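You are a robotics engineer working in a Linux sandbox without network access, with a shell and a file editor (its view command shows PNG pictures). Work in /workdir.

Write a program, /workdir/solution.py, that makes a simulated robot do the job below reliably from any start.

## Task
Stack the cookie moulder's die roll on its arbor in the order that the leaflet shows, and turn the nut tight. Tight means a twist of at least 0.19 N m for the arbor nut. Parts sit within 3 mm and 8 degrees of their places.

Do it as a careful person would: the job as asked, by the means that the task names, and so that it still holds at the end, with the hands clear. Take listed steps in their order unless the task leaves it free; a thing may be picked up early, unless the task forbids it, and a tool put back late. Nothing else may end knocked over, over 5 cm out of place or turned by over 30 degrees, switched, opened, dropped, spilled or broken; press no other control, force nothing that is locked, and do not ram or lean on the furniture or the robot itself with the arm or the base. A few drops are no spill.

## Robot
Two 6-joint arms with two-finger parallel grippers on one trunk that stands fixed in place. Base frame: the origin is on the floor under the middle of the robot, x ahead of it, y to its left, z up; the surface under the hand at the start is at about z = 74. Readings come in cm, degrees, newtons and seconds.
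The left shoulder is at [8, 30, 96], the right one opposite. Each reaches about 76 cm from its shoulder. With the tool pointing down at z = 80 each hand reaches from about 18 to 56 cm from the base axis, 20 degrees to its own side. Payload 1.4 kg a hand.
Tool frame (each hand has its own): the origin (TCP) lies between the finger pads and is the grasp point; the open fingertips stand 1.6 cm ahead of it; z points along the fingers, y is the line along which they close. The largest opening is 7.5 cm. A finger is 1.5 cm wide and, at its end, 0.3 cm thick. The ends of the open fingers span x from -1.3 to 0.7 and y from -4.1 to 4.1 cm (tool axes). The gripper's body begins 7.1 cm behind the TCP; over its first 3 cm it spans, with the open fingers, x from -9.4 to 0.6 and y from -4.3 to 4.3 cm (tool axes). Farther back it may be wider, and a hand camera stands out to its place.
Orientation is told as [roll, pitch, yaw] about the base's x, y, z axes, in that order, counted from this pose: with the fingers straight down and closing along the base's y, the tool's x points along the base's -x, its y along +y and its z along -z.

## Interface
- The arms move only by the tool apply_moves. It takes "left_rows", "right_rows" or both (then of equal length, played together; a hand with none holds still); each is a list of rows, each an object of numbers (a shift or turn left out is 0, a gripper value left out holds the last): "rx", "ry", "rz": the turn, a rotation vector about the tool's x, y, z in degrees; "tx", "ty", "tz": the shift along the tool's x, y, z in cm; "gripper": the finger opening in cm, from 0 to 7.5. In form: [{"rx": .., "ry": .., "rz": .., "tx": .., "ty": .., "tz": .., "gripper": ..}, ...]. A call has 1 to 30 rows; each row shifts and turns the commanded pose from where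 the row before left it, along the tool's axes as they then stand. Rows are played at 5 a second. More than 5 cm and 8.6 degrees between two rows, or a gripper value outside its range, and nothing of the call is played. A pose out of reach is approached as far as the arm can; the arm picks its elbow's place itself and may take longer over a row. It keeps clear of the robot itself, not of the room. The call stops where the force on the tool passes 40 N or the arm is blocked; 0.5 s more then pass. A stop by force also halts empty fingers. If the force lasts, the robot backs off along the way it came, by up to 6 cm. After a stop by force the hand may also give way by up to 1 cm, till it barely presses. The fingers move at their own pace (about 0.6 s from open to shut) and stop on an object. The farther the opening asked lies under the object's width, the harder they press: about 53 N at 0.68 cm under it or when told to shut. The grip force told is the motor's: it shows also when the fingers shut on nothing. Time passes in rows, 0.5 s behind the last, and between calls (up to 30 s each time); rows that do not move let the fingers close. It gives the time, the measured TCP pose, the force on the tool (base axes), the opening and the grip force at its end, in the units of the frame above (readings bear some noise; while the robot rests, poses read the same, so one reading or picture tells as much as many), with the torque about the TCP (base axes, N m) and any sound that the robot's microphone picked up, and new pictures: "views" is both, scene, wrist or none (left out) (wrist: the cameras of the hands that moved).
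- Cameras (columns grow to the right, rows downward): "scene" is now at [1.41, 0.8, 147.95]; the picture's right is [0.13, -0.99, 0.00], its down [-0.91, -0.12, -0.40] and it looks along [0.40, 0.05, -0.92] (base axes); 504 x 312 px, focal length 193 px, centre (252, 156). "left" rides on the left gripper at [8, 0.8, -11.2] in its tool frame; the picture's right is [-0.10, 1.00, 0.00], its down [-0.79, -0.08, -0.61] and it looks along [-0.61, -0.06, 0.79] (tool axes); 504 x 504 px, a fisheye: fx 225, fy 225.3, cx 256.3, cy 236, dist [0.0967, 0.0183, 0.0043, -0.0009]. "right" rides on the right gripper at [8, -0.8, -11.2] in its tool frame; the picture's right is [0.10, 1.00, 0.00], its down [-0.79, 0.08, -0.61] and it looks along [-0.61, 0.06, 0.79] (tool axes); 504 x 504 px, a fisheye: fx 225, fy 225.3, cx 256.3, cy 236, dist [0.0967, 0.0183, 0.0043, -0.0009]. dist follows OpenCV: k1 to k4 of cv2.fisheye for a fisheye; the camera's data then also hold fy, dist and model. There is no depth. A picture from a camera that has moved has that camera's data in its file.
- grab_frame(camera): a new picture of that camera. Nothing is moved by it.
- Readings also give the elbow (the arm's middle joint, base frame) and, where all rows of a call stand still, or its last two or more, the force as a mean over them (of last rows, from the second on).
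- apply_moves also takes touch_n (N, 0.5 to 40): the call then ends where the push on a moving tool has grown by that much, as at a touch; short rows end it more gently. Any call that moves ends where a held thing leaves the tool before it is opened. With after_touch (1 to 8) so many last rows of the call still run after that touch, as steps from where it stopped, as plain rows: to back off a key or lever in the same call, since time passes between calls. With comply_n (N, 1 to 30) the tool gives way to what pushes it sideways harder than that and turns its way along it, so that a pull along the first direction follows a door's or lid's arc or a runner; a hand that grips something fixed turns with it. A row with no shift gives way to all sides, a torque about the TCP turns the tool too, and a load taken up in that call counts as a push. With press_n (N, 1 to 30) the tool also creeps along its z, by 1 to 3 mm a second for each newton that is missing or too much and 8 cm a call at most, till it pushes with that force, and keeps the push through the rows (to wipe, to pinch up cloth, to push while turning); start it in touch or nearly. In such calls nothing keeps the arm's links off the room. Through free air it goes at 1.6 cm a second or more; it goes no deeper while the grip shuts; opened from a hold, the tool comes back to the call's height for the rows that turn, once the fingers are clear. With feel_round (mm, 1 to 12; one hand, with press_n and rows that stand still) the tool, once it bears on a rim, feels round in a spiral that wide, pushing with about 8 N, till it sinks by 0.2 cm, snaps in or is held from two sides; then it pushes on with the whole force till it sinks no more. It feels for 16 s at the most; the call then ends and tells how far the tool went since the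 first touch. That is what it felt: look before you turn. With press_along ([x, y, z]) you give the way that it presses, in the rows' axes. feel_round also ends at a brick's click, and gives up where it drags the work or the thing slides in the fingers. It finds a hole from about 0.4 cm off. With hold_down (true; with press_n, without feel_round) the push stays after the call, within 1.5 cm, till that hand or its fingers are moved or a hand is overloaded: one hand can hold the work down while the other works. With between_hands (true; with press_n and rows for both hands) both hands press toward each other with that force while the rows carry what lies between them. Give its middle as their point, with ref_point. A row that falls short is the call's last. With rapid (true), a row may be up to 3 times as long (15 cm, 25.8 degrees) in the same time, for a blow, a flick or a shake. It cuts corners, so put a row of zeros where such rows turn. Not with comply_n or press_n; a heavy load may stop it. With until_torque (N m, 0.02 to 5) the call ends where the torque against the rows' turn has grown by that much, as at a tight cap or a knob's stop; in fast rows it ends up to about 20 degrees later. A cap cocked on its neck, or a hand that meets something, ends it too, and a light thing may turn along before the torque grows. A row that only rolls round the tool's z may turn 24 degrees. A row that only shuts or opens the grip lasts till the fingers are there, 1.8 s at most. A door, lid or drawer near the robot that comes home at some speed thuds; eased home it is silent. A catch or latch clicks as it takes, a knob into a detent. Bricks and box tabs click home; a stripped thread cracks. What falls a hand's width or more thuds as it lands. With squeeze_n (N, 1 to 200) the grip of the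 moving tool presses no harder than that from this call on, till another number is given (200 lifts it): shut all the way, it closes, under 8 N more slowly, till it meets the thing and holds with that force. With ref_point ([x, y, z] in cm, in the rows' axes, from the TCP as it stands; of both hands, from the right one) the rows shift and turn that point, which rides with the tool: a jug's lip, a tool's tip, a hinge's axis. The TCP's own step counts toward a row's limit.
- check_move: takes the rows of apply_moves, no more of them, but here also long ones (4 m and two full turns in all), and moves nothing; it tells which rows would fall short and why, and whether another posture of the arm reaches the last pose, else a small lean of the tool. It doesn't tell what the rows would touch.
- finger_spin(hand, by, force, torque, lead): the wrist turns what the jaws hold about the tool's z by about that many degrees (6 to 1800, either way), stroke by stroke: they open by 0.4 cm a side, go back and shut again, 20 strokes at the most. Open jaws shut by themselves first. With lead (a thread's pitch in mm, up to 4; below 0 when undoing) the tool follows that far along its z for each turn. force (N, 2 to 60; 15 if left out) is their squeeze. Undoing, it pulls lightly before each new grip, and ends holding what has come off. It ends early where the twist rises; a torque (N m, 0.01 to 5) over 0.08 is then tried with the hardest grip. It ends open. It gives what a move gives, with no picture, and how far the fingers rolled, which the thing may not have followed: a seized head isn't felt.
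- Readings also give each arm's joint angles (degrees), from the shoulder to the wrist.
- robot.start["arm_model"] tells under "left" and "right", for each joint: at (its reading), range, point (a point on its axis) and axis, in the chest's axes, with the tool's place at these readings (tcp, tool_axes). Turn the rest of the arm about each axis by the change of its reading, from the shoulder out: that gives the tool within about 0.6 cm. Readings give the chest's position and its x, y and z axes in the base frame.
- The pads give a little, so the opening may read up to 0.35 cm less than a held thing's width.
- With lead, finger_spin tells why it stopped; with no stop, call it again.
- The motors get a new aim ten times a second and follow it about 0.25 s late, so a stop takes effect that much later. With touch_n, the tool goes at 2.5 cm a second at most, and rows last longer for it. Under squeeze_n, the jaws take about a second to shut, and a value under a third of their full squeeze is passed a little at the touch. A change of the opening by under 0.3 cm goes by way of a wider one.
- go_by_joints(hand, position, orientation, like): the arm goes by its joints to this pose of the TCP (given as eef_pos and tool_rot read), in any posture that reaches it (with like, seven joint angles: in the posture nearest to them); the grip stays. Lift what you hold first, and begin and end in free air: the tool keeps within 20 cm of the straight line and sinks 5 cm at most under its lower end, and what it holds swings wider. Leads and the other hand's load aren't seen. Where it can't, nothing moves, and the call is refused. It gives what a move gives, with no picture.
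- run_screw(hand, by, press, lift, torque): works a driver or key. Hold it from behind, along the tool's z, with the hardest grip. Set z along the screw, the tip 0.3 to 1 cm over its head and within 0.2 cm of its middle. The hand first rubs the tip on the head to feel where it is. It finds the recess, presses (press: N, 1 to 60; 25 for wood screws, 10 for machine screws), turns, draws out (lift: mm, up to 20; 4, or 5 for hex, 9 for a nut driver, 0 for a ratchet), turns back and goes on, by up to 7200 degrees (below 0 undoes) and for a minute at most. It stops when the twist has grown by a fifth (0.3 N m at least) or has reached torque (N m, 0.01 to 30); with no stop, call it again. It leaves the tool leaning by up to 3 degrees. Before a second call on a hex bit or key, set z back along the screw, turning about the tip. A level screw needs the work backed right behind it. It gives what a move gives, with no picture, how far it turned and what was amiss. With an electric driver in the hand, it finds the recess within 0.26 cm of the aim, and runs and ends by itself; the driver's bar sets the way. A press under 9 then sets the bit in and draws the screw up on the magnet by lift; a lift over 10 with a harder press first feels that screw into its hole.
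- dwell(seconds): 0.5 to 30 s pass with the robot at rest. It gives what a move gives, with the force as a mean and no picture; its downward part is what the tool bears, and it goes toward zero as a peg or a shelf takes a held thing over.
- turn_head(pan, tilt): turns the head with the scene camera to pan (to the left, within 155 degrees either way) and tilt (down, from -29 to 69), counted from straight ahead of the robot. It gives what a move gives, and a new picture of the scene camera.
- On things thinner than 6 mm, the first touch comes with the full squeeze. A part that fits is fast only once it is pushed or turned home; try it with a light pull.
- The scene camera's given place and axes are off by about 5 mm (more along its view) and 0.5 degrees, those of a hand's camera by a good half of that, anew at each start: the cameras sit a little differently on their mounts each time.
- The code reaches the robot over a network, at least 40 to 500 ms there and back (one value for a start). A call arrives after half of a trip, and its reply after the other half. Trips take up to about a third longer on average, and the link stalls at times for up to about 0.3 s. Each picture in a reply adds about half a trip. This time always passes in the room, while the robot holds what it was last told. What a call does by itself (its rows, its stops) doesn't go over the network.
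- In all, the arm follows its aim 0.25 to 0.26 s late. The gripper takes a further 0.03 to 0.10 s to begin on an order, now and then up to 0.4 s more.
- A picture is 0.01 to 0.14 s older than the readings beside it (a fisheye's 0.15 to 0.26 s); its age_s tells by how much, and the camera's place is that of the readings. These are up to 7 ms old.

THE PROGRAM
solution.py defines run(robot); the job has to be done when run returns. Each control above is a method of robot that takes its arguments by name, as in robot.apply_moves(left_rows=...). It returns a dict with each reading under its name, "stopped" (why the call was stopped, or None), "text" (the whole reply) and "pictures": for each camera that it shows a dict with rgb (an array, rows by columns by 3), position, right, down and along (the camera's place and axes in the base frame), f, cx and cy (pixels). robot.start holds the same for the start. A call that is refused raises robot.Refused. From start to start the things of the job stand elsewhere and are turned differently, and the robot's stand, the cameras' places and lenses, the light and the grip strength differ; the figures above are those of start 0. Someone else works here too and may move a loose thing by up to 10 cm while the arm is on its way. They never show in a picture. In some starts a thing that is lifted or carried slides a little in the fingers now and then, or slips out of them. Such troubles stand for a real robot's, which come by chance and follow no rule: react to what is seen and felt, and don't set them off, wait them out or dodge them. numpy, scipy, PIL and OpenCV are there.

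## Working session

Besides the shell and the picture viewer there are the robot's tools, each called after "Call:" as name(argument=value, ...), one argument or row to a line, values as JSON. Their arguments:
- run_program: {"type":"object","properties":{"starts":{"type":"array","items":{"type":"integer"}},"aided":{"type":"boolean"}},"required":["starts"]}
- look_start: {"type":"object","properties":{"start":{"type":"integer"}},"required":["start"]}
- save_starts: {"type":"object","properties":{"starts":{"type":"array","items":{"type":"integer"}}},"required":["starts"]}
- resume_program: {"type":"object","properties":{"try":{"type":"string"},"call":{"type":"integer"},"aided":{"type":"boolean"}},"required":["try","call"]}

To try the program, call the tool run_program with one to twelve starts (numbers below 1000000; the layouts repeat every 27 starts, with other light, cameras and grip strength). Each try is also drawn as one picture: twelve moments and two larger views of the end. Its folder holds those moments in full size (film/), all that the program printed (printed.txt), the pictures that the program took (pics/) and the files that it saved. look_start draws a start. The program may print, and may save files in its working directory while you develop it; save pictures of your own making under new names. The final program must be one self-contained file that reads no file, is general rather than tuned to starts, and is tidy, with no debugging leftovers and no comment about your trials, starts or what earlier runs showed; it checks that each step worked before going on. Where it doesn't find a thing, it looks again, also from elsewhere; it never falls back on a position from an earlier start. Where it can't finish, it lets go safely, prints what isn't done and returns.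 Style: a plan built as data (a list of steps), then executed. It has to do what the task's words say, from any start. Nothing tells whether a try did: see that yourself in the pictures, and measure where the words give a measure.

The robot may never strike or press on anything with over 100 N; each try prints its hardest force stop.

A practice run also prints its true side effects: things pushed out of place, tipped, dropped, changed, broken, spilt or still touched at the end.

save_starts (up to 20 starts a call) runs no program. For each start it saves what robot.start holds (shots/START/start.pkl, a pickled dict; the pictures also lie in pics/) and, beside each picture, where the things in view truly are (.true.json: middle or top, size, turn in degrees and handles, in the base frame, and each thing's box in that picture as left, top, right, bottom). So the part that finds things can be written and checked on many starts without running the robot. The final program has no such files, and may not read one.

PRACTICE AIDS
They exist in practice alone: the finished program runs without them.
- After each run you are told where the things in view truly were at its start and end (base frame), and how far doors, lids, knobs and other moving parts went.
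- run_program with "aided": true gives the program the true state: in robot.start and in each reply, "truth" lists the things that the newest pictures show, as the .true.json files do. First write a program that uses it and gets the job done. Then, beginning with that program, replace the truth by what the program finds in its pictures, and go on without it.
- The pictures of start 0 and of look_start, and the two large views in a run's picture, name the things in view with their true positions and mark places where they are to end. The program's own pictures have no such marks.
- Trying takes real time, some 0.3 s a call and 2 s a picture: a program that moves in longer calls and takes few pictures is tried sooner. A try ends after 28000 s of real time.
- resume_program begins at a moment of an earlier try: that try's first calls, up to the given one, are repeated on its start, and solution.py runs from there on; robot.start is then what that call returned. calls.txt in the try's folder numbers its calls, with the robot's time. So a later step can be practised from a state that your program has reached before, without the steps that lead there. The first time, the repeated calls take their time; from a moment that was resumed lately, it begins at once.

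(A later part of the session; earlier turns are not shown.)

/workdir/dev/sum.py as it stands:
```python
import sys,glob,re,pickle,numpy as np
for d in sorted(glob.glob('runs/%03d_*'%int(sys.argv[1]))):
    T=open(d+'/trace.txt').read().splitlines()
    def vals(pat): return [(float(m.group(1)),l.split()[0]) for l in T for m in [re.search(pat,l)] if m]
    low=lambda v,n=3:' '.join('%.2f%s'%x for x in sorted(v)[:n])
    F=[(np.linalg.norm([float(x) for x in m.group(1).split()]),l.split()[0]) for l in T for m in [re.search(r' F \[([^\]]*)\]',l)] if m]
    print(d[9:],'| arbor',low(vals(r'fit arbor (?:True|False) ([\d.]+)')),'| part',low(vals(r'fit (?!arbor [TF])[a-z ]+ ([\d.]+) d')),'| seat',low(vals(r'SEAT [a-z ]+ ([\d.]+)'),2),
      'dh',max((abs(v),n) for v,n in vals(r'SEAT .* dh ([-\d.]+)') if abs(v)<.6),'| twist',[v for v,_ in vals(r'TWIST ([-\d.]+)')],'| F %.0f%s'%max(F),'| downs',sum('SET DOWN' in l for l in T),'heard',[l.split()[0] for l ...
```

Call:
run_program(
  starts=[121,128,119,109,112,129,125,134],
)

```text
start 121: the program ran to its end; ended at 619 s after 302 calls; force stops 0; side effects: none; picture: runs/016_start121/film.png
truly, at the start (base frame, cm): drive gear middle [29.6, 30.0, 74.8], turned 124.0 degrees; spacer middle [49.8, 0.7, 74.6], turned 2.0 degrees; blue die ring middle [51.4, 34.7, 75.5], turned -71.0 degrees; spacer middle [34.9, 2.7, 74.6], turned 20.0 degrees; white die ring middle [45.2, 22.5, 75.5], turned 52.0 degrees; spacer middle [35.9, 10.4, 74.6], turned -95.0 degrees; green die ring middle [40.1, 37.2, 75.5], turned 112.0 degrees; end collar middle [51.0, -6.8, 74.7], turned -173.0 degrees; arbor nut middle [37.3, 27.1, 75.0], turned -166.0 degrees; jam cookie middle [38.7, 46.1, 75.8], turned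 -78.0 degrees; jam cookie middle [44.8, 46.1, 75.8], turned -39.0 degrees; striped cookie middle [32.1, 46.1, 75.9], turned 115.0 degrees; striped cookie middle [51.4, 46.2, 75.9], turned 71.0 degrees; cocoa cookie middle [38.6, 53.2, 75.8], turned -169.0 degrees; cocoa cookie middle [45.2, 53.3, 75.8], turned 31.0 degrees; striped cookie middle [58.1, 46.2, 75.9], turned 136.0 degrees
truly, at the end (base frame, cm): drive gear middle [47.0, 11.0, 77.0], turned 152.0 degrees; blue die ring middle [47.0, 11.0, 80.5], turned -90.0 degrees; white die ring middle [47.0, 11.0, 84.7], turned 90.0 degrees; green die ring middle [47.0, 11.0, 88.9], turned 89.0 degrees; end collar middle [47.0, 11.0, 91.1], turned -160.0 degrees; arbor nut middle [47.0, 11.0, 92.9], turned 178.0 degrees; striped cookie middle [32.1, 46.1, 75.9], turned 115.0 degrees; cocoa cookie middle [31.9, 53.1, 75.8], turned -147.0 degrees; jam cookie middle [38.7, 46.1, 75.8], turned -78.0 degrees; cocoa cookie middle [38.6, 53.2, 75.8], turned -169.0 degrees; jam cookie middle [44.8, 46.1, 75.8], turned -39.0 degrees; cocoa cookie middle [45.2, 53.3, 75.8], turned 31.0 degrees; cookie board middle [45.0, 53.2, 74.5], turned -90.0 degrees; striped cookie middle [51.4, 46.2, 75.9], turned 71.0 degrees; cocoa cookie middle [51.7, 53.1, 75.8], turned -105.0 degrees; striped cookie middle [58.1, 46.2, 75.9], turned 136.0 degrees
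#93 159s put on the part of panel 5: the spacer is not where it was
#302 619s The die roll is stacked and its nut is tight.

start 128: the program ran to its end; ended at 713 s after 326 calls; force stops 0; side effects: none; picture: runs/016_start128/film.png
truly, at the start (base frame, cm): drive gear middle [41.7, -21.8, 74.8], turned -64.0 degrees; spacer middle [32.9, -25.5, 74.6], turned 15.0 degrees; blue die ring middle [67.4, -16.0, 75.5], turned 32.0 degrees; spacer middle [35.0, -36.0, 74.6], turned -123.0 degrees; white die ring middle [54.9, -26.0, 75.5], turned 142.0 degrees; spacer middle [29.1, -32.1, 74.6], turned -117.0 degrees; green die ring middle [59.2, -8.4, 75.5], turned 87.0 degrees; end collar middle [44.8, -11.7, 74.7], turned -144.0 degrees; arbor nut middle [46.3, -38.8, 75.0], turned -117.0 degrees; leaflet middle [59.0, -46.2, 87.3], turned -135.0 degrees; cocoa cookie middle [63.7, 11.4, 75.8], turned 168.0 degrees; striped cookie middle [58.8, 6.4, 75.9], turned 70.0 degrees; cocoa cookie middle [68.6, 16.4, 75.8], turned 42.0 degrees; cocoa cookie middle [68.5, 6.8, 75.8], turned 146.0 degrees; jam cookie middle [63.5, 1.7, 75.8], turned -123.0 degrees; jam cookie middle [73.3, 11.8, 75.8], turned -14.0 degrees
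truly, at the end (base frame, cm): drive gear middle [44.5, -29.0, 77.0], turned -15.0 degrees; spacer middle [44.6, -29.0, 82.6], turned -7.0 degrees; blue die ring middle [44.6, -29.0, 80.5], turned 45.0 degrees; spacer middle [44.5, -29.1, 78.4], turned -102.0 degrees; white die ring middle [44.5, -29.0, 84.7], turned 165.0 degrees; spacer middle [44.6, -29.0, 86.8], turned -61.0 degrees; green die ring middle [44.5, -29.0, 88.9], turned 47.0 degrees; end collar middle [44.5, -29.0, 91.1], turned -158.0 degrees; arbor nut middle [44.5, -29.0, 92.9], turned 158.0 degrees; leaflet middle [59.0, -46.2, 87.3], turned -135.0 degrees
#11 25s find the arbor and read the leaflet: the arbor and its leaflet are not to be found
#16 38s find the arbor and read the leaflet: the arbor and its leaflet are not to be found
#214 383s put on the part of panel 9: the right arm was stopped: stopped in row 7 (right hand): the held thing left the tool; the commanded pose is now the meas
#257 465s put on the part of panel 10: the nut does not go onto the stud
#326 713s The die roll is stacked and its nut is tight.

start 119: the program ran to its end; ended at 677 s after 331 calls; force stops 0; side effects: none; picture: runs/016_start119/film.png
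truly, at the start (base frame, cm): drive gear middle [38.2, 3.7, 74.8], turned 120.0 degrees; spacer middle [63.2, -23.5, 74.6], turned 180.0 degrees; blue die ring middle [44.3, 13.8, 75.5], turned -180.0 degrees; spacer middle [44.8, -21.4, 74.6], turned -53.0 degrees; white die ring middle [49.7, 1.1, 75.5], turned 20.0 degrees; spacer middle [52.2, -23.0, 74.6], turned -130.0 degrees; green die ring middle [47.9, -11.1, 75.5], turned -109.0 degrees; end collar middle [38.6, -9.6, 74.7], turned -55.0 degrees; arbor nut middle [51.7, -29.7, 75.0], turned 162.0 degrees; cocoa cookie middle [41.9, 33.1, 75.8], turned -147.0 degrees; striped cookie middle [42.1, 26.1, 75.9], turned 115.0 degrees; cocoa cookie middle [48.6, 33.2, 75.8], turned -169.0 degrees; jam cookie middle [48.7, 26.1, 75.8], turned -78.0 degrees; cocoa cookie middle [41.9, 40.1, 75.8], turned 87.0 degrees; jam cookie middle [48.5, 40.2, 75.8], turned 31.0 degrees; jam cookie middle [54.8, 26.1, 75.8], turned -39.0 degrees
truly, at the end (base frame, cm): drive gear middle [57.0, -9.0, 77.0], turned 90.0 degrees; spacer middle [57.0, -9.0, 82.6], turned -169.0 degrees; blue die ring middle [57.0, -9.0, 80.5], turned 150.0 degrees; spacer middle [57.0, -9.0, 78.4], turned -50.0 degrees; white die ring middle [57.0, -9.0, 84.7], turned 28.0 degrees; spacer middle [57.0, -9.0, 86.8], turned -179.0 degrees; green die ring middle [57.0, -9.0, 88.9], turned -88.0 degrees; end collar middle [57.0, -8.9, 91.1], turned -43.0 degrees; arbor nut middle [57.0, -9.0, 92.9], turned -178.0 degrees; cocoa cookie middle [41.9, 40.1, 75.8], turned 87.0 degrees; cocoa cookie middle [41.9, 33.1, 75.8], turned -147.0 degrees; jam cookie middle [48.5, 40.2, 75.8], turned 31.0 degrees; striped cookie middle [42.1, 26.1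, 75.9], turned 115.0 degrees; stop pin middle [61.0, 48.2, 84.8], turned 180.0 degrees; cocoa cookie middle [48.6, 33.2, 75.8], turned -169.0 degrees; jam cookie middle [55.2, 40.4, 75.8], turned -73.0 degrees
#331 677s The die roll is stacked and its nut is tight.

start 109: the program ran to its end; ended at 705 s after 326 calls; force stops 0; side effects: none; picture: runs/016_start109/film.png
truly, at the start (base frame, cm): drive gear middle [36.9, 5.5, 74.8], turned -56.0 degrees; spacer middle [26.2, 3.5, 74.6], turned 146.0 degrees; blue die ring middle [57.6, 24.4, 75.5], turned 99.0 degrees; spacer middle [50.9, -9.2, 74.6], turned 36.0 degrees; white die ring middle [31.6, 14.8, 75.5], turned -174.0 degrees; spacer middle [34.5, -17.0, 74.6], turned -76.0 degrees; green die ring middle [41.6, 16.8, 75.5], turned 64.0 degrees; end collar middle [33.1, -5.3, 74.7], turned -86.0 degrees; arbor nut middle [27.9, -14.0, 75.0], turned -111.0 degrees; jam cookie middle [38.7, 36.1, 75.8], turned -78.0 degrees; jam cookie middle [44.8, 36.1, 75.8], turned -39.0 degrees; striped cookie middle [32.1, 36.1, 75.9], turned 115.0 degrees; cocoa cookie middle [38.6, 43.2, 75.8], turned -169.0 degrees; striped cookie middle [51.4, 36.2, 75.9], turned 71.0 degrees; cocoa cookie middle [45.2, 43.3, 75.8], turned 31.0 degrees; cocoa cookie middle [31.9, 43.1, 75.8], turned -147.0 degrees
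truly, at the end (base frame, cm): drive gear middle [47.0, 1.0, 77.0], turned -30.0 degrees; spacer middle [47.0, 1.0, 82.6], turned -174.0 degrees; blue die ring middle [47.0, 1.0, 80.5], turned 90.0 degrees; spacer middle [47.0, 1.0, 86.8], turned 46.0 degrees; white die ring middle [47.0, 1.0, 84.7], turned -150.0 degrees; green die ring middle [47.0, 1.0, 88.9], turned 30.0 degrees; end collar middle [47.0, 0.9, 91.1], turned -102.0 degrees; arbor nut middle [47.0, 1.0, 92.9], turned -151.0 degrees; cocoa cookie middle [31.9, 43.1, 75.8], turned -147.0 degrees; cocoa cookie middle [31.9, 50.1, 75.8], turned 87.0 degrees; striped cookie middle [32.1, 36.1, 75.9], turned 115.0 degrees; cocoa cookie middle [38.6, 43.2, 75.8], turned -169.0 degrees; jam cookie middle [38.5, 50.2, 75.8], turned 31.0 degrees; stop pin middle [51.0, 58.2, 84.8], turned 180.0 degrees; jam cookie middle [38.7, 36.1, 75.8], turned -78.0 degrees; cocoa cookie middle [45.2, 43.3, 75.8], turned 31.0 degrees
#326 705s The die roll is stacked and its nut is tight.

start 112: the program ran to its end; ended at 737 s after 350 calls; force stops 0; side effects: none; picture: runs/016_start112/film.png
truly, at the start (base frame, cm): drive gear middle [32.7, 10.5, 74.8], turned 2.0 degrees; spacer middle [55.6, -6.5, 74.6], turned -4.0 degrees; blue die ring middle [47.5, 15.1, 75.5], turned -118.0 degrees; spacer middle [40.9, 6.9, 74.6], turned 11.0 degrees; white die ring middle [52.8, 6.1, 75.5], turned -104.0 degrees; spacer middle [44.1, -15.4, 74.6], turned -112.0 degrees; green die ring middle [31.2, -4.2, 75.5], turned 114.0 degrees; end collar middle [40.3, -1.3, 74.7], turned -26.0 degrees; arbor nut middle [31.0, -16.1, 75.0], turned -129.0 degrees; jam cookie middle [38.7, 31.1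, 75.8], turned -78.0 degrees; jam cookie middle [44.8, 31.1, 75.8], turned -39.0 degrees; striped cookie middle [32.1, 31.1, 75.9], turned 115.0 degrees; cocoa cookie middle [38.6, 38.2, 75.8], turned -169.0 degrees; cocoa cookie middle [45.2, 38.3, 75.8], turned 31.0 degrees; cookie board middle [45.0, 38.2, 74.5], turned -90.0 degrees; cocoa cookie middle [31.9, 38.1, 75.8], turned -147.0 degrees
truly, at the end (base frame, cm): drive gear middle [47.0, -4.0, 77.0], turned -30.0 degrees; blue die ring middle [47.0, -4.0, 80.5], turned -150.0 degrees; white die ring middle [47.0, -4.0, 84.7], turned -91.0 degrees; spacer middle [47.0, -4.0, 78.4], turned -102.0 degrees; green die ring middle [47.0, -4.0, 88.9], turned 149.0 degrees; end collar middle [47.0, -4.0, 91.1], turned -55.0 degrees; arbor nut middle [47.0, -4.0, 92.9], turned -110.0 degrees; cocoa cookie middle [31.9, 45.1, 75.8], turned 87.0 degrees; cocoa cookie middle [31.9, 38.1, 75.8], turned -147.0 degrees; stop pin middle [51.0, 53.2, 84.8], turned 180.0 degrees; jam cookie middle [38.5, 45.2, 75.8], turned 31.0 degrees; cocoa cookie middle [38.6, 38.2, 75.8], turned -169.0 degrees; striped cookie middle [32.1, 31.1, 75.9], turned 115.0 degrees; jam cookie middle [38.7, 31.1, 75.8], turned -78.0 degrees; jam cookie middle [45.2, 45.4, 75.8], turned -73.0 degrees; cocoa cookie middle [45.2, 38.3, 75.8], turned 31.0 degrees
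#350 737s The die roll is stacked and its nut is tight.

start 129: the program ran to its end; ended at 775 s after 341 calls; force stops 0; side effects: none; picture: runs/016_start129/film.png
truly, at the start (base frame, cm): drive gear middle [34.6, 14.8, 74.8], turned -84.0 degrees; spacer middle [50.2, -3.3, 74.6], turned -11.0 degrees; blue die ring middle [44.2, 16.2, 75.5], turned -103.0 degrees; spacer middle [60.9, 2.5, 74.6], turned 46.0 degrees; white die ring middle [56.5, 15.9, 75.5], turned -163.0 degrees; spacer middle [35.8, 5.9, 74.6], turned -178.0 degrees; green die ring middle [44.5, 31.2, 75.5], turned -79.0 degrees; end collar middle [32.8, 25.6, 74.7], turned 37.0 degrees; arbor nut middle [38.1, -15.9, 75.0], turned -19.0 degrees; striped cookie middle [37.1, 41.1, 75.9], turned 115.0 degrees; jam cookie middle [43.7, 41.1, 75.8], turned -78.0 degrees; jam cookie middle [49.8, 41.1, 75.8], turned -39.0 degrees; cocoa cookie middle [36.9, 48.1, 75.8], turned -147.0 degrees; cocoa cookie middle [43.6, 48.2, 75.8], turned -169.0 degrees; striped cookie middle [56.4, 41.2, 75.9], turned 71.0 degrees; cocoa cookie middle [50.2, 48.3, 75.8], turned 31.0 degrees
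truly, at the end (base frame, cm): drive gear middle [52.0, 6.0, 77.0], turned -90.0 degrees; spacer middle [52.0, 6.1, 86.8], turned -55.0 degrees; blue die ring middle [52.0, 6.0, 80.5], turned -89.0 degrees; spacer middle [52.0, 6.0, 82.6], turned -11.0 degrees; white die ring middle [52.0, 6.0, 84.7], turned -93.0 degrees; green die ring middle [52.0, 6.0, 88.9], turned -89.0 degrees; end collar middle [52.0, 6.0, 91.1], turned 61.0 degrees; arbor nut middle [52.0, 6.0, 92.9], turned 11.0 degrees; striped cookie middle [37.1, 41.1, 75.9], turned 115.0 degrees; cocoa cookie middle [36.9, 48.1, 75.8], turned -147.0 degrees; cocoa cookie middle [36.9, 55.1, 75.8], turned 87.0 degrees; jam cookie middle [43.7, 41.1, 75.8], turned -78.0 degrees; cocoa cookie middle [43.6, 48.2, 75.8], turned -169.0 degrees; jam cookie middle [43.5, 55.2, 75.8], turned 31.0 degrees; jam cookie middle [49.8, 41.1, 75.8], turned -39.0 degrees; cocoa cookie middle [50.2, 48.3, 75.8], turned 31.0 degrees
#60 137s put on the part of panel 3: the spacer is not where it was
#341 774s The die roll is stacked and its nut is tight.

start 125: the program ran to its end; ended at 567 s after 300 calls; force stops 0; side effects: none; picture: runs/016_start125/film.png
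truly, at the start (base frame, cm): drive gear middle [36.2, 17.3, 74.8], turned 24.0 degrees; spacer middle [42.8, -8.2, 74.6], turned -146.0 degrees; blue die ring middle [54.3, 31.6, 75.5], turned 152.0 degrees; spacer middle [54.3, 13.7, 74.6], turned 102.0 degrees; white die ring middle [31.8, 7.4, 75.5], turned 118.0 degrees; spacer middle [32.2, -4.4, 74.6], turned -82.0 degrees; green die ring middle [34.3, 26.3, 75.5], turned 83.0 degrees; end collar middle [52.3, -9.4, 74.7], turned 33.0 degrees; arbor nut middle [31.2, -11.2, 75.0], turned -3.0 degrees; jam cookie middle [38.7, 41.1, 75.8], turned -78.0 degrees; jam cookie middle [44.8, 41.1, 75.8], turned -39.0 degrees; striped cookie middle [32.1, 41.1, 75.9], turned 115.0 degrees; striped cookie middle [51.4, 41.2, 75.9], turned 71.0 degrees; cocoa cookie middle [38.6, 48.2, 75.8], turned -169.0 degrees; cocoa cookie middle [45.2, 48.3, 75.8], turned 31.0 degrees; cocoa cookie middle [31.9, 48.1, 75.8], turned -147.0 degrees
truly, at the end (base frame, cm): drive gear middle [47.0, 6.0, 77.0], turned 30.0 degrees; blue die ring middle [47.0, 6.0, 80.5], turned 150.0 degrees; white die ring middle [47.0, 6.0, 84.7], turned 152.0 degrees; green die ring middle [47.0, 6.0, 88.9], turned 90.0 degrees; end collar middle [47.0, 6.0, 91.1], turned 37.0 degrees; arbor nut middle [47.0, 6.0, 92.9], turned 26.0 degrees; striped cookie middle [32.1, 41.1, 75.9], turned 115.0 degrees; cocoa cookie middle [31.9, 48.1, 75.8], turned -147.0 degrees; cocoa cookie middle [31.9, 55.1, 75.8], turned 87.0 degrees; cocoa cookie middle [38.6, 48.2, 75.8], turned -169.0 degrees; jam cookie middle [38.7, 41.1, 75.8], turned -78.0 degrees; jam cookie middle [38.5, 55.2, 75.8], turned 31.0 degrees; jam cookie middle [44.8, 41.1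, 75.8], turned -39.0 degrees; cocoa cookie middle [45.2, 48.3, 75.8], turned 31.0 degrees; stop pin middle [51.0, 63.2, 84.8], turned 180.0 degrees; cookie board middle [45.0, 48.2, 74.5], turned -90.0 degrees
#300 567s The die roll is stacked and its nut is tight.

start 134: the program ran to its end; ended at 646 s after 336 calls; force stops 0; side effects: none; picture: runs/016_start134/film.png
truly, at the start (base frame, cm): drive gear middle [47.6, 23.1, 74.8], turned -165.0 degrees; spacer middle [32.3, 19.4, 74.6], turned 93.0 degrees; blue die ring middle [36.4, 30.8, 75.5], turned 94.0 degrees; spacer middle [53.5, -0.7, 74.6], turned -32.0 degrees; white die ring middle [60.5, 27.5, 75.5], turned 156.0 degrees; spacer middle [41.2, 2.0, 74.6], turned 13.0 degrees; green die ring middle [56.2, 36.6, 75.5], turned -76.0 degrees; end collar middle [41.0, 9.6, 74.7], turned 141.0 degrees; arbor nut middle [39.2, -7.0, 75.0], turned -166.0 degrees; striped cookie middle [37.1, 46.1, 75.9], turned 115.0 degrees; jam cookie middle [43.7, 46.1, 75.8], turned -78.0 degrees; jam cookie middle [49.8, 46.1, 75.8], turned -39.0 degrees; striped cookie middle [56.4, 46.2, 75.9], turned 71.0 degrees; cocoa cookie middle [36.9, 53.1, 75.8], turned -147.0 degrees; cocoa cookie middle [43.6, 53.2, 75.8], turned -169.0 degrees; cocoa cookie middle [50.2, 53.3, 75.8], turned 31.0 degrees
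truly, at the end (base frame, cm): drive gear middle [52.0, 11.0, 77.0], turned 150.0 degrees; spacer middle [52.0, 11.0, 82.6], turned 116.0 degrees; blue die ring middle [52.0, 11.0, 80.5], turned 29.0 degrees; spacer middle [52.0, 11.0, 86.8], turned -47.0 degrees; white die ring middle [52.0, 11.0, 84.7], turned 150.0 degrees; green die ring middle [52.0, 11.0, 88.9], turned -152.0 degrees; end collar middle [52.0, 11.0, 91.1], turned 148.0 degrees; arbor nut middle [52.0, 11.0, 92.9], turned -140.0 degrees; striped cookie middle [37.1, 46.1, 75.9], turned 115.0 degrees; cocoa cookie middle [36.9, 53.1, 75.8], turned -147.0 degrees; jam cookie middle [43.7, 46.1, 75.8], turned -78.0 degrees; cocoa cookie middle [36.9, 60.1, 75.8], turned 87.0 degrees; cocoa cookie middle [43.6, 53.2, 75.8], turned -169.0 degrees; jam cookie middle [43.5, 60.2, 75.8], turned 31.0 degrees; jam cookie middle [49.8, 46.1, 75.8], turned -39.0 degrees; cocoa cookie middle [50.2, 53.3, 75.8], turned 31.0 degrees
#176 274s put on the part of panel 8: the left arm was stopped: stopped in row 7 (left hand): the held thing left the tool; the commanded pose is now the measur
#336 646s The die roll is stacked and its nut is tight.
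```

```bash
cd /workdir; python3 dev/sum.py 16; wc -l src/*.py; cat src/45_survey.py
```

```text
start109 | arbor 0.65#200 0.65#227 0.65#76 | part 0.64#167 0.65#174 0.78#165 | seat 0.78#238 0.80#267 dh (0.15, '#325') | twist [0.35, 0.46] | F 11#113 | downs 0 heard []
start112 | arbor 0.61#148 0.64#150 0.65#273 | part 0.73#246 0.80#203 0.82#33 | seat 0.76#261 0.83#216 dh (0.1, '#241') | twist [0.53, 0.57] | F 12#227 | downs 1 heard []
start119 | arbor 0.58#22 0.61#100 0.63#72 | part 0.58#105 0.66#103 0.74#158 | seat 0.75#72 0.79#330 dh (0.28, '#72') | twist [0.48, 0.48] | F 14#301 | downs 0 heard []
start121 | arbor 0.71#176 0.73#136 0.74#11 | part 0.00#93 0.84#136 0.84#232 | seat 0.62#35 0.71#248 dh (0.3, '#35') | twist [0.38, 0.54] | F 10#247 | downs 0 heard []
start125 | arbor 0.68#45 0.71#87 0.72#177 | part 0.66#144 0.79#124 0.80#177 | seat 0.76#166 0.76#245 dh (0.15, '#113') | twist [0.43, 0.56] | F 13#200 | downs 0 heard []
start128 | arbor 0.61#20 0.66#129 0.67#194 | part 0.66#117 0.70#58 0.71#141 | seat 0.79#325 0.81#182 dh (0.18, '#325') | twist [0.36, 0.37] | F 14#90 | downs 0 heard []
start129 | arbor 0.71#76 0.73#212 0.75#11 | part 0.03#60 0.67#14 0.72#185 | seat 0.73#282 0.77#340 dh (0.17, '#340') | twist [0.37, 0.48] | F 11#10 | downs 1 heard []
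start134 | arbor 0.67#166 0.69#153 0.71#63 | part 0.74#146 0.76#144 0.78#153 | seat 0.70#226 0.72#166 dh (0.21, '#114') | twist [0.36, 0.29, 0.3, 0.45, 0.52] | F 12#262 | downs 0 heard []
  122 src/10_geometry.py
  354 src/20_pictures.py
   61 src/30_kinematics.py
  104 src/40_bench.py
  163 src/45_survey.py
  166 src/50_arm.py
  509 src/70_job.py
 1479 total


# ---------------------------------------------------------------- the view from the head

CELL = 0.25     # the mesh of the bench's map
LEAST_SCORE, SURE_SCORE = 0.4, 0.76


def bench_map(picture, xs, ys, height):
    """The log colours that the picture shows on a level plane over the bench."""
    points = grid(xs, ys, [BENCH_Z + height]).reshape(len(xs), len(ys), 3)
    return np.log(picture.colours(points) + 12), points


def peaks(score, count):
    """The cells of the highest local peaks."""
    cells = np.argwhere(score == maximum_filter(score, 13))
    return cells[np.argsort(-score[tuple(cells.T)])[:count]]


def find_arbor(picture, yaws):
    """The arbor is a dark plate with four bright bolts and a bright boss."""
    colours, points = bench_map(picture, np.arange(15, 85, CELL), np.arange(-65, 65, CELL), PLATE_TOP + 0.3)
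    grey, steps, scores = np.ascontiguousarray(colours.min(-1)), span(6.5, CELL), []
    for yaw in yaws:
        local = np.abs(carry(turn(-yaw * Z), grid(steps, steps, [0]))[:, :2])
        bright = (length(local - BOLT_HALF) < BOLT_RADIUS + 0.1) | (length(local) < BOSS_RADIUS - 0.2)
        model = np.where(bright, 0.6, np.where((local < PLATE_HALF).all(-1), -0.4, 0)).reshape(len(steps), -1)
        model = cv2.GaussianBlur(model.astype(np.float32), (0, 0), 1)
        scores.append(np.pad(cv2.matchTemplate(grey, model, cv2.TM_CCOEFF_NORMED), len(steps) // 2))
    scores, fits = np.array(scores), []
    for row, column in peaks(scores.max(0), 6):
        start = standing(*points[row, column, :2], yaws[np.argmax(scores[:, row, column])])
        pose = picture.fit(lambda eye: foot_outline(eye, []), start, (0.01, 0.01, 2, 1, 1, 0.01),
                           reaches=(1.5, 1.2, 1.2)).pose
        edges = picture.scores(foot_outline(picture.eye(pose), []), pose[None], 0.5)[0]
        fits.append(Fit(standing(*pose[:2, 3], heading(pose[:2, 0])), edges + scores[:, row, column].max()))
    return max(fits, key=lambda fit: fit.found)


def on_leaflet(spots):
    """Points of the leaflet's frame, from how far left of its middle and up its sheet they are."""
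    return carry(turn(LEAFLET_LEAN * Y), np.c_[np.zeros(len(spots)), spots])


def panel(number):
    """The middle of the part that one of the leaflet's twelve panels shows."""
    return np.array([15.3 - 10.2 * ((number - 1) % 4), 22.9 - 8.6 * ((number - 1) // 4)])


def find_leaflet(picture, arbor):
    """The leaflet is told by its blank margins and the dark figures that every kit's leaflet has."""
    frame = grid([-3.2, 0, 3.2], [-3.6, -0.9, 1.8])
    dark = np.concatenate([panel(12) + np.delete(frame, 4, 0), panel(2) + grid([-1.6, 0, 1.6], [0]),
                           panel(9) + grid([-1.6, 0, 1.6], [0]), panel(11) + grid([0], [-3.5, -2, 1, 2]),
                           [panel(1) - [0, 3.3], panel(10)]])
    blank = np.concatenate([panel(number) + grid([-3.3, 3.3], [-1, 0.7]) for number in range(1, 12)]
                           + [panel(12) + grid([-4.7, 4.7], [-2.5, 0.7])])
    spots = on_leaflet(np.concatenate([dark, blank]))

    def best(poses):
        grey = np.concatenate([np.log(picture.colours(carry(batch, spots)).mean(-1) + 12)
                               for batch in np.array_split(poses, len(poses) // 5000 + 1)])
        paper = np.median(grey[:, len(dark):], 1)[:, None]
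        scores = (np.clip(paper - grey[:, :len(dark)], -0.3, 0.6).mean(1)
                  - np.minimum(np.abs(paper - grey[:, len(dark):]), 0.5).mean(1))
        return Fit(poses[np.argmax(scores)], scores.max())

    sides = np.array([yaw for yaw in range(0, 360, 90) if (arbor @ turn(yaw * Z))[0, 0] > 0.1])
    yaws = (sides[:, None] + span(12, 2)).reshape(-1, 1)
    rough = best((arbor @ turn(yaws * Z)[:, None] @ shift(grid(np.arange(6, 28), span(20, 1), [0]))).reshape(-1, 4, 4))
    spins = turn(span(2, 0.5)[:, None] * Z)[:, None]
    return best((rough.pose @ spins @ shift(grid(span(1, 0.25), span(1, 0.25), [0]))).reshape(-1, 4, 4))


def tint(colour):
    """How blue, green, red and yellow a log colour is."""
    red, green, blue = np.moveaxis(colour, -1, 0)
    return {BLUE: blue - red - np.maximum(green - blue, 0) * 3, GREEN: 2 * green - red - blue - np.maximum(
        np.maximum(red, blue) - green + 0.1, 0) * 5, COLLAR: red - green - np.abs(green - blue),
            NUT: green - blue - np.maximum(red - green - 0.35, 0) - np.maximum(green - red, 0) * 5}


def read_leaflet(picture, leaflet):
    """Which die ring each of the leaflet's ring panels shows."""
    tints = {}
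    for number in RING_PANELS:
        ring, paper = (np.log(np.median(picture.colours(carry(leaflet, on_leaflet(panel(number) + spots))), 0) + 12)
                       for spots in (grid(span(1.2, 0.6), span(0.8, 0.4)), grid([-3.3, 3.3], span(1, 0.5))))
        tints[number] = tint(ring - paper)
    shown = {max(tints, key=lambda number: tints[number][ring]): ring for ring in (BLUE, GREEN)}
    if len(shown) < 2 or any(tints[number][ring] < 0.25 for number, ring in shown.items()):
        return None
    return {number: shown.get(number, WHITE) for number in RING_PANELS}


def find_parts(picture, bench):
    """Everything near the arbor that looks like a loose part: the nut is a yellow or bright spot, the rest show a hole."""
    foot = bench.arbor[:3, 3]
    colours, points = bench_map(picture, foot[0] + span(48, CELL), foot[1] + span(48, CELL), 2.0)
    behind, aside, _ = np.moveaxis(carry(inverse(bench.leaflet), points), -1, 0)
    away = length((points - foot)[..., :2])
    allowed = (away < 48) & (behind < np.where(np.abs(aside) < 21.5, -0.5, 8)) & picture.sees(points)
    bare = np.median(colours[allowed & (away < 20)], 0)
    grey = cv2.GaussianBlur(colours.max(-1), (0, 0), 0.8)
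    cues = [(round_about(grey, 1.3)[3] - grey, 45, (GEAR, SPACER, BLUE, WHITE, GREEN, COLLAR))]
    for shine, count in ((np.maximum(tint(colours - bare)[NUT], 0), 6), (grey, 20)):
        cues.append((cv2.GaussianBlur(shine, (0, 0), 3) - round_about(shine, 2.6)[8], count, (NUT,)))
    found = []
    for cue, count, parts in cues:
        for row, column in peaks(np.where(allowed, cue, -1), count):
            sight = points[row, column] - picture.pose[:3, 3]
            for part in parts:
                pose = standing(*(points[row, column] + sight * (part.height - 2.0) / sight[2])[:2])
                poses = pose @ shift(grid(span(0.625, 0.125), span(0.625, 0.125), [0]))
                edges = picture.scores(part_outline(part, picture.eye(pose), turned=False), poses, 0.5)
                pose = poses[np.argmax(edges)]
                if length(pose[:2, 3] - foot[:2]) > 3.5:
                    score = edges.max() + likeness(picture, part, pose, bare) + min(cue[row, column], 0.3)
                    found.append(Loose(part, pose, score))
    return found


def round_about(values, radius):
    """For each cell of a map, twelve values on a circle round it, from the least up."""
    steps = np.round(corners_round(radius / CELL, np.arange(0, 360, 30), 0)[:, :2]).astype(int)
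    return np.sort([np.roll(values, step, (0, 1)) for step in steps], 0)


def likeness(picture, part, pose, bare):
    """How well the colours of a face and of the bench round it fit this part (0 at best)."""
    face, around = (np.log(picture.colours(carry(pose, corners_round(radius, np.arange(0, 360, 15), z))) + 12) - bare
                    for radius, z in (((part.face + part.bore) / 2 + 0.1, part.height), (part.radius + 1.6, 0.5)))
    tints, light = tint(np.median(face, 0)), np.median(face) - np.median(around)
    if part is NUT:
        miss = max(0.25 - tints[NUT], 0)
    elif part in tints:
        miss = 2 * max(0.35 - tints[part], 0)
    else:
        miss = 2 * max(max(tints.values()) - 0.15, 0) + 2 * max(
            {GEAR: light + 0.2, SPACER: -0.3 - light, WHITE: 0.25 - light}[part], 0)
    return -miss - 2 * max(np.median(np.ptp(around, axis=1)) - 0.12, 0)


def choose_parts(sightings, wanted):
    """The sightings that best make up the wanted parts, no two in one place."""
    places = []
    for thing in sorted(sightings, key=lambda thing: -thing.score):
        if thing.score > LEAST_SCORE:
            place = next((place for place in places if apart(place[0], thing) < 3.3), None)
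            if place:
                place.append(thing)
            else:
                places.append([thing])
    table = [[next((thing for thing in place if thing.part is part), Loose(None, None)) for part in wanted]
             for place in places]
    scores = np.reshape([thing.score for row in table for thing in row], (len(places), len(wanted)))
    chosen = (table[row][column] for row, column in zip(*linear_sum_assignment(-scores)))
    return [thing for thing in chosen if thing.part]


def apart(thing, other):
    return length(thing.pose[:2, 3] - other.pose[:2, 3])
```

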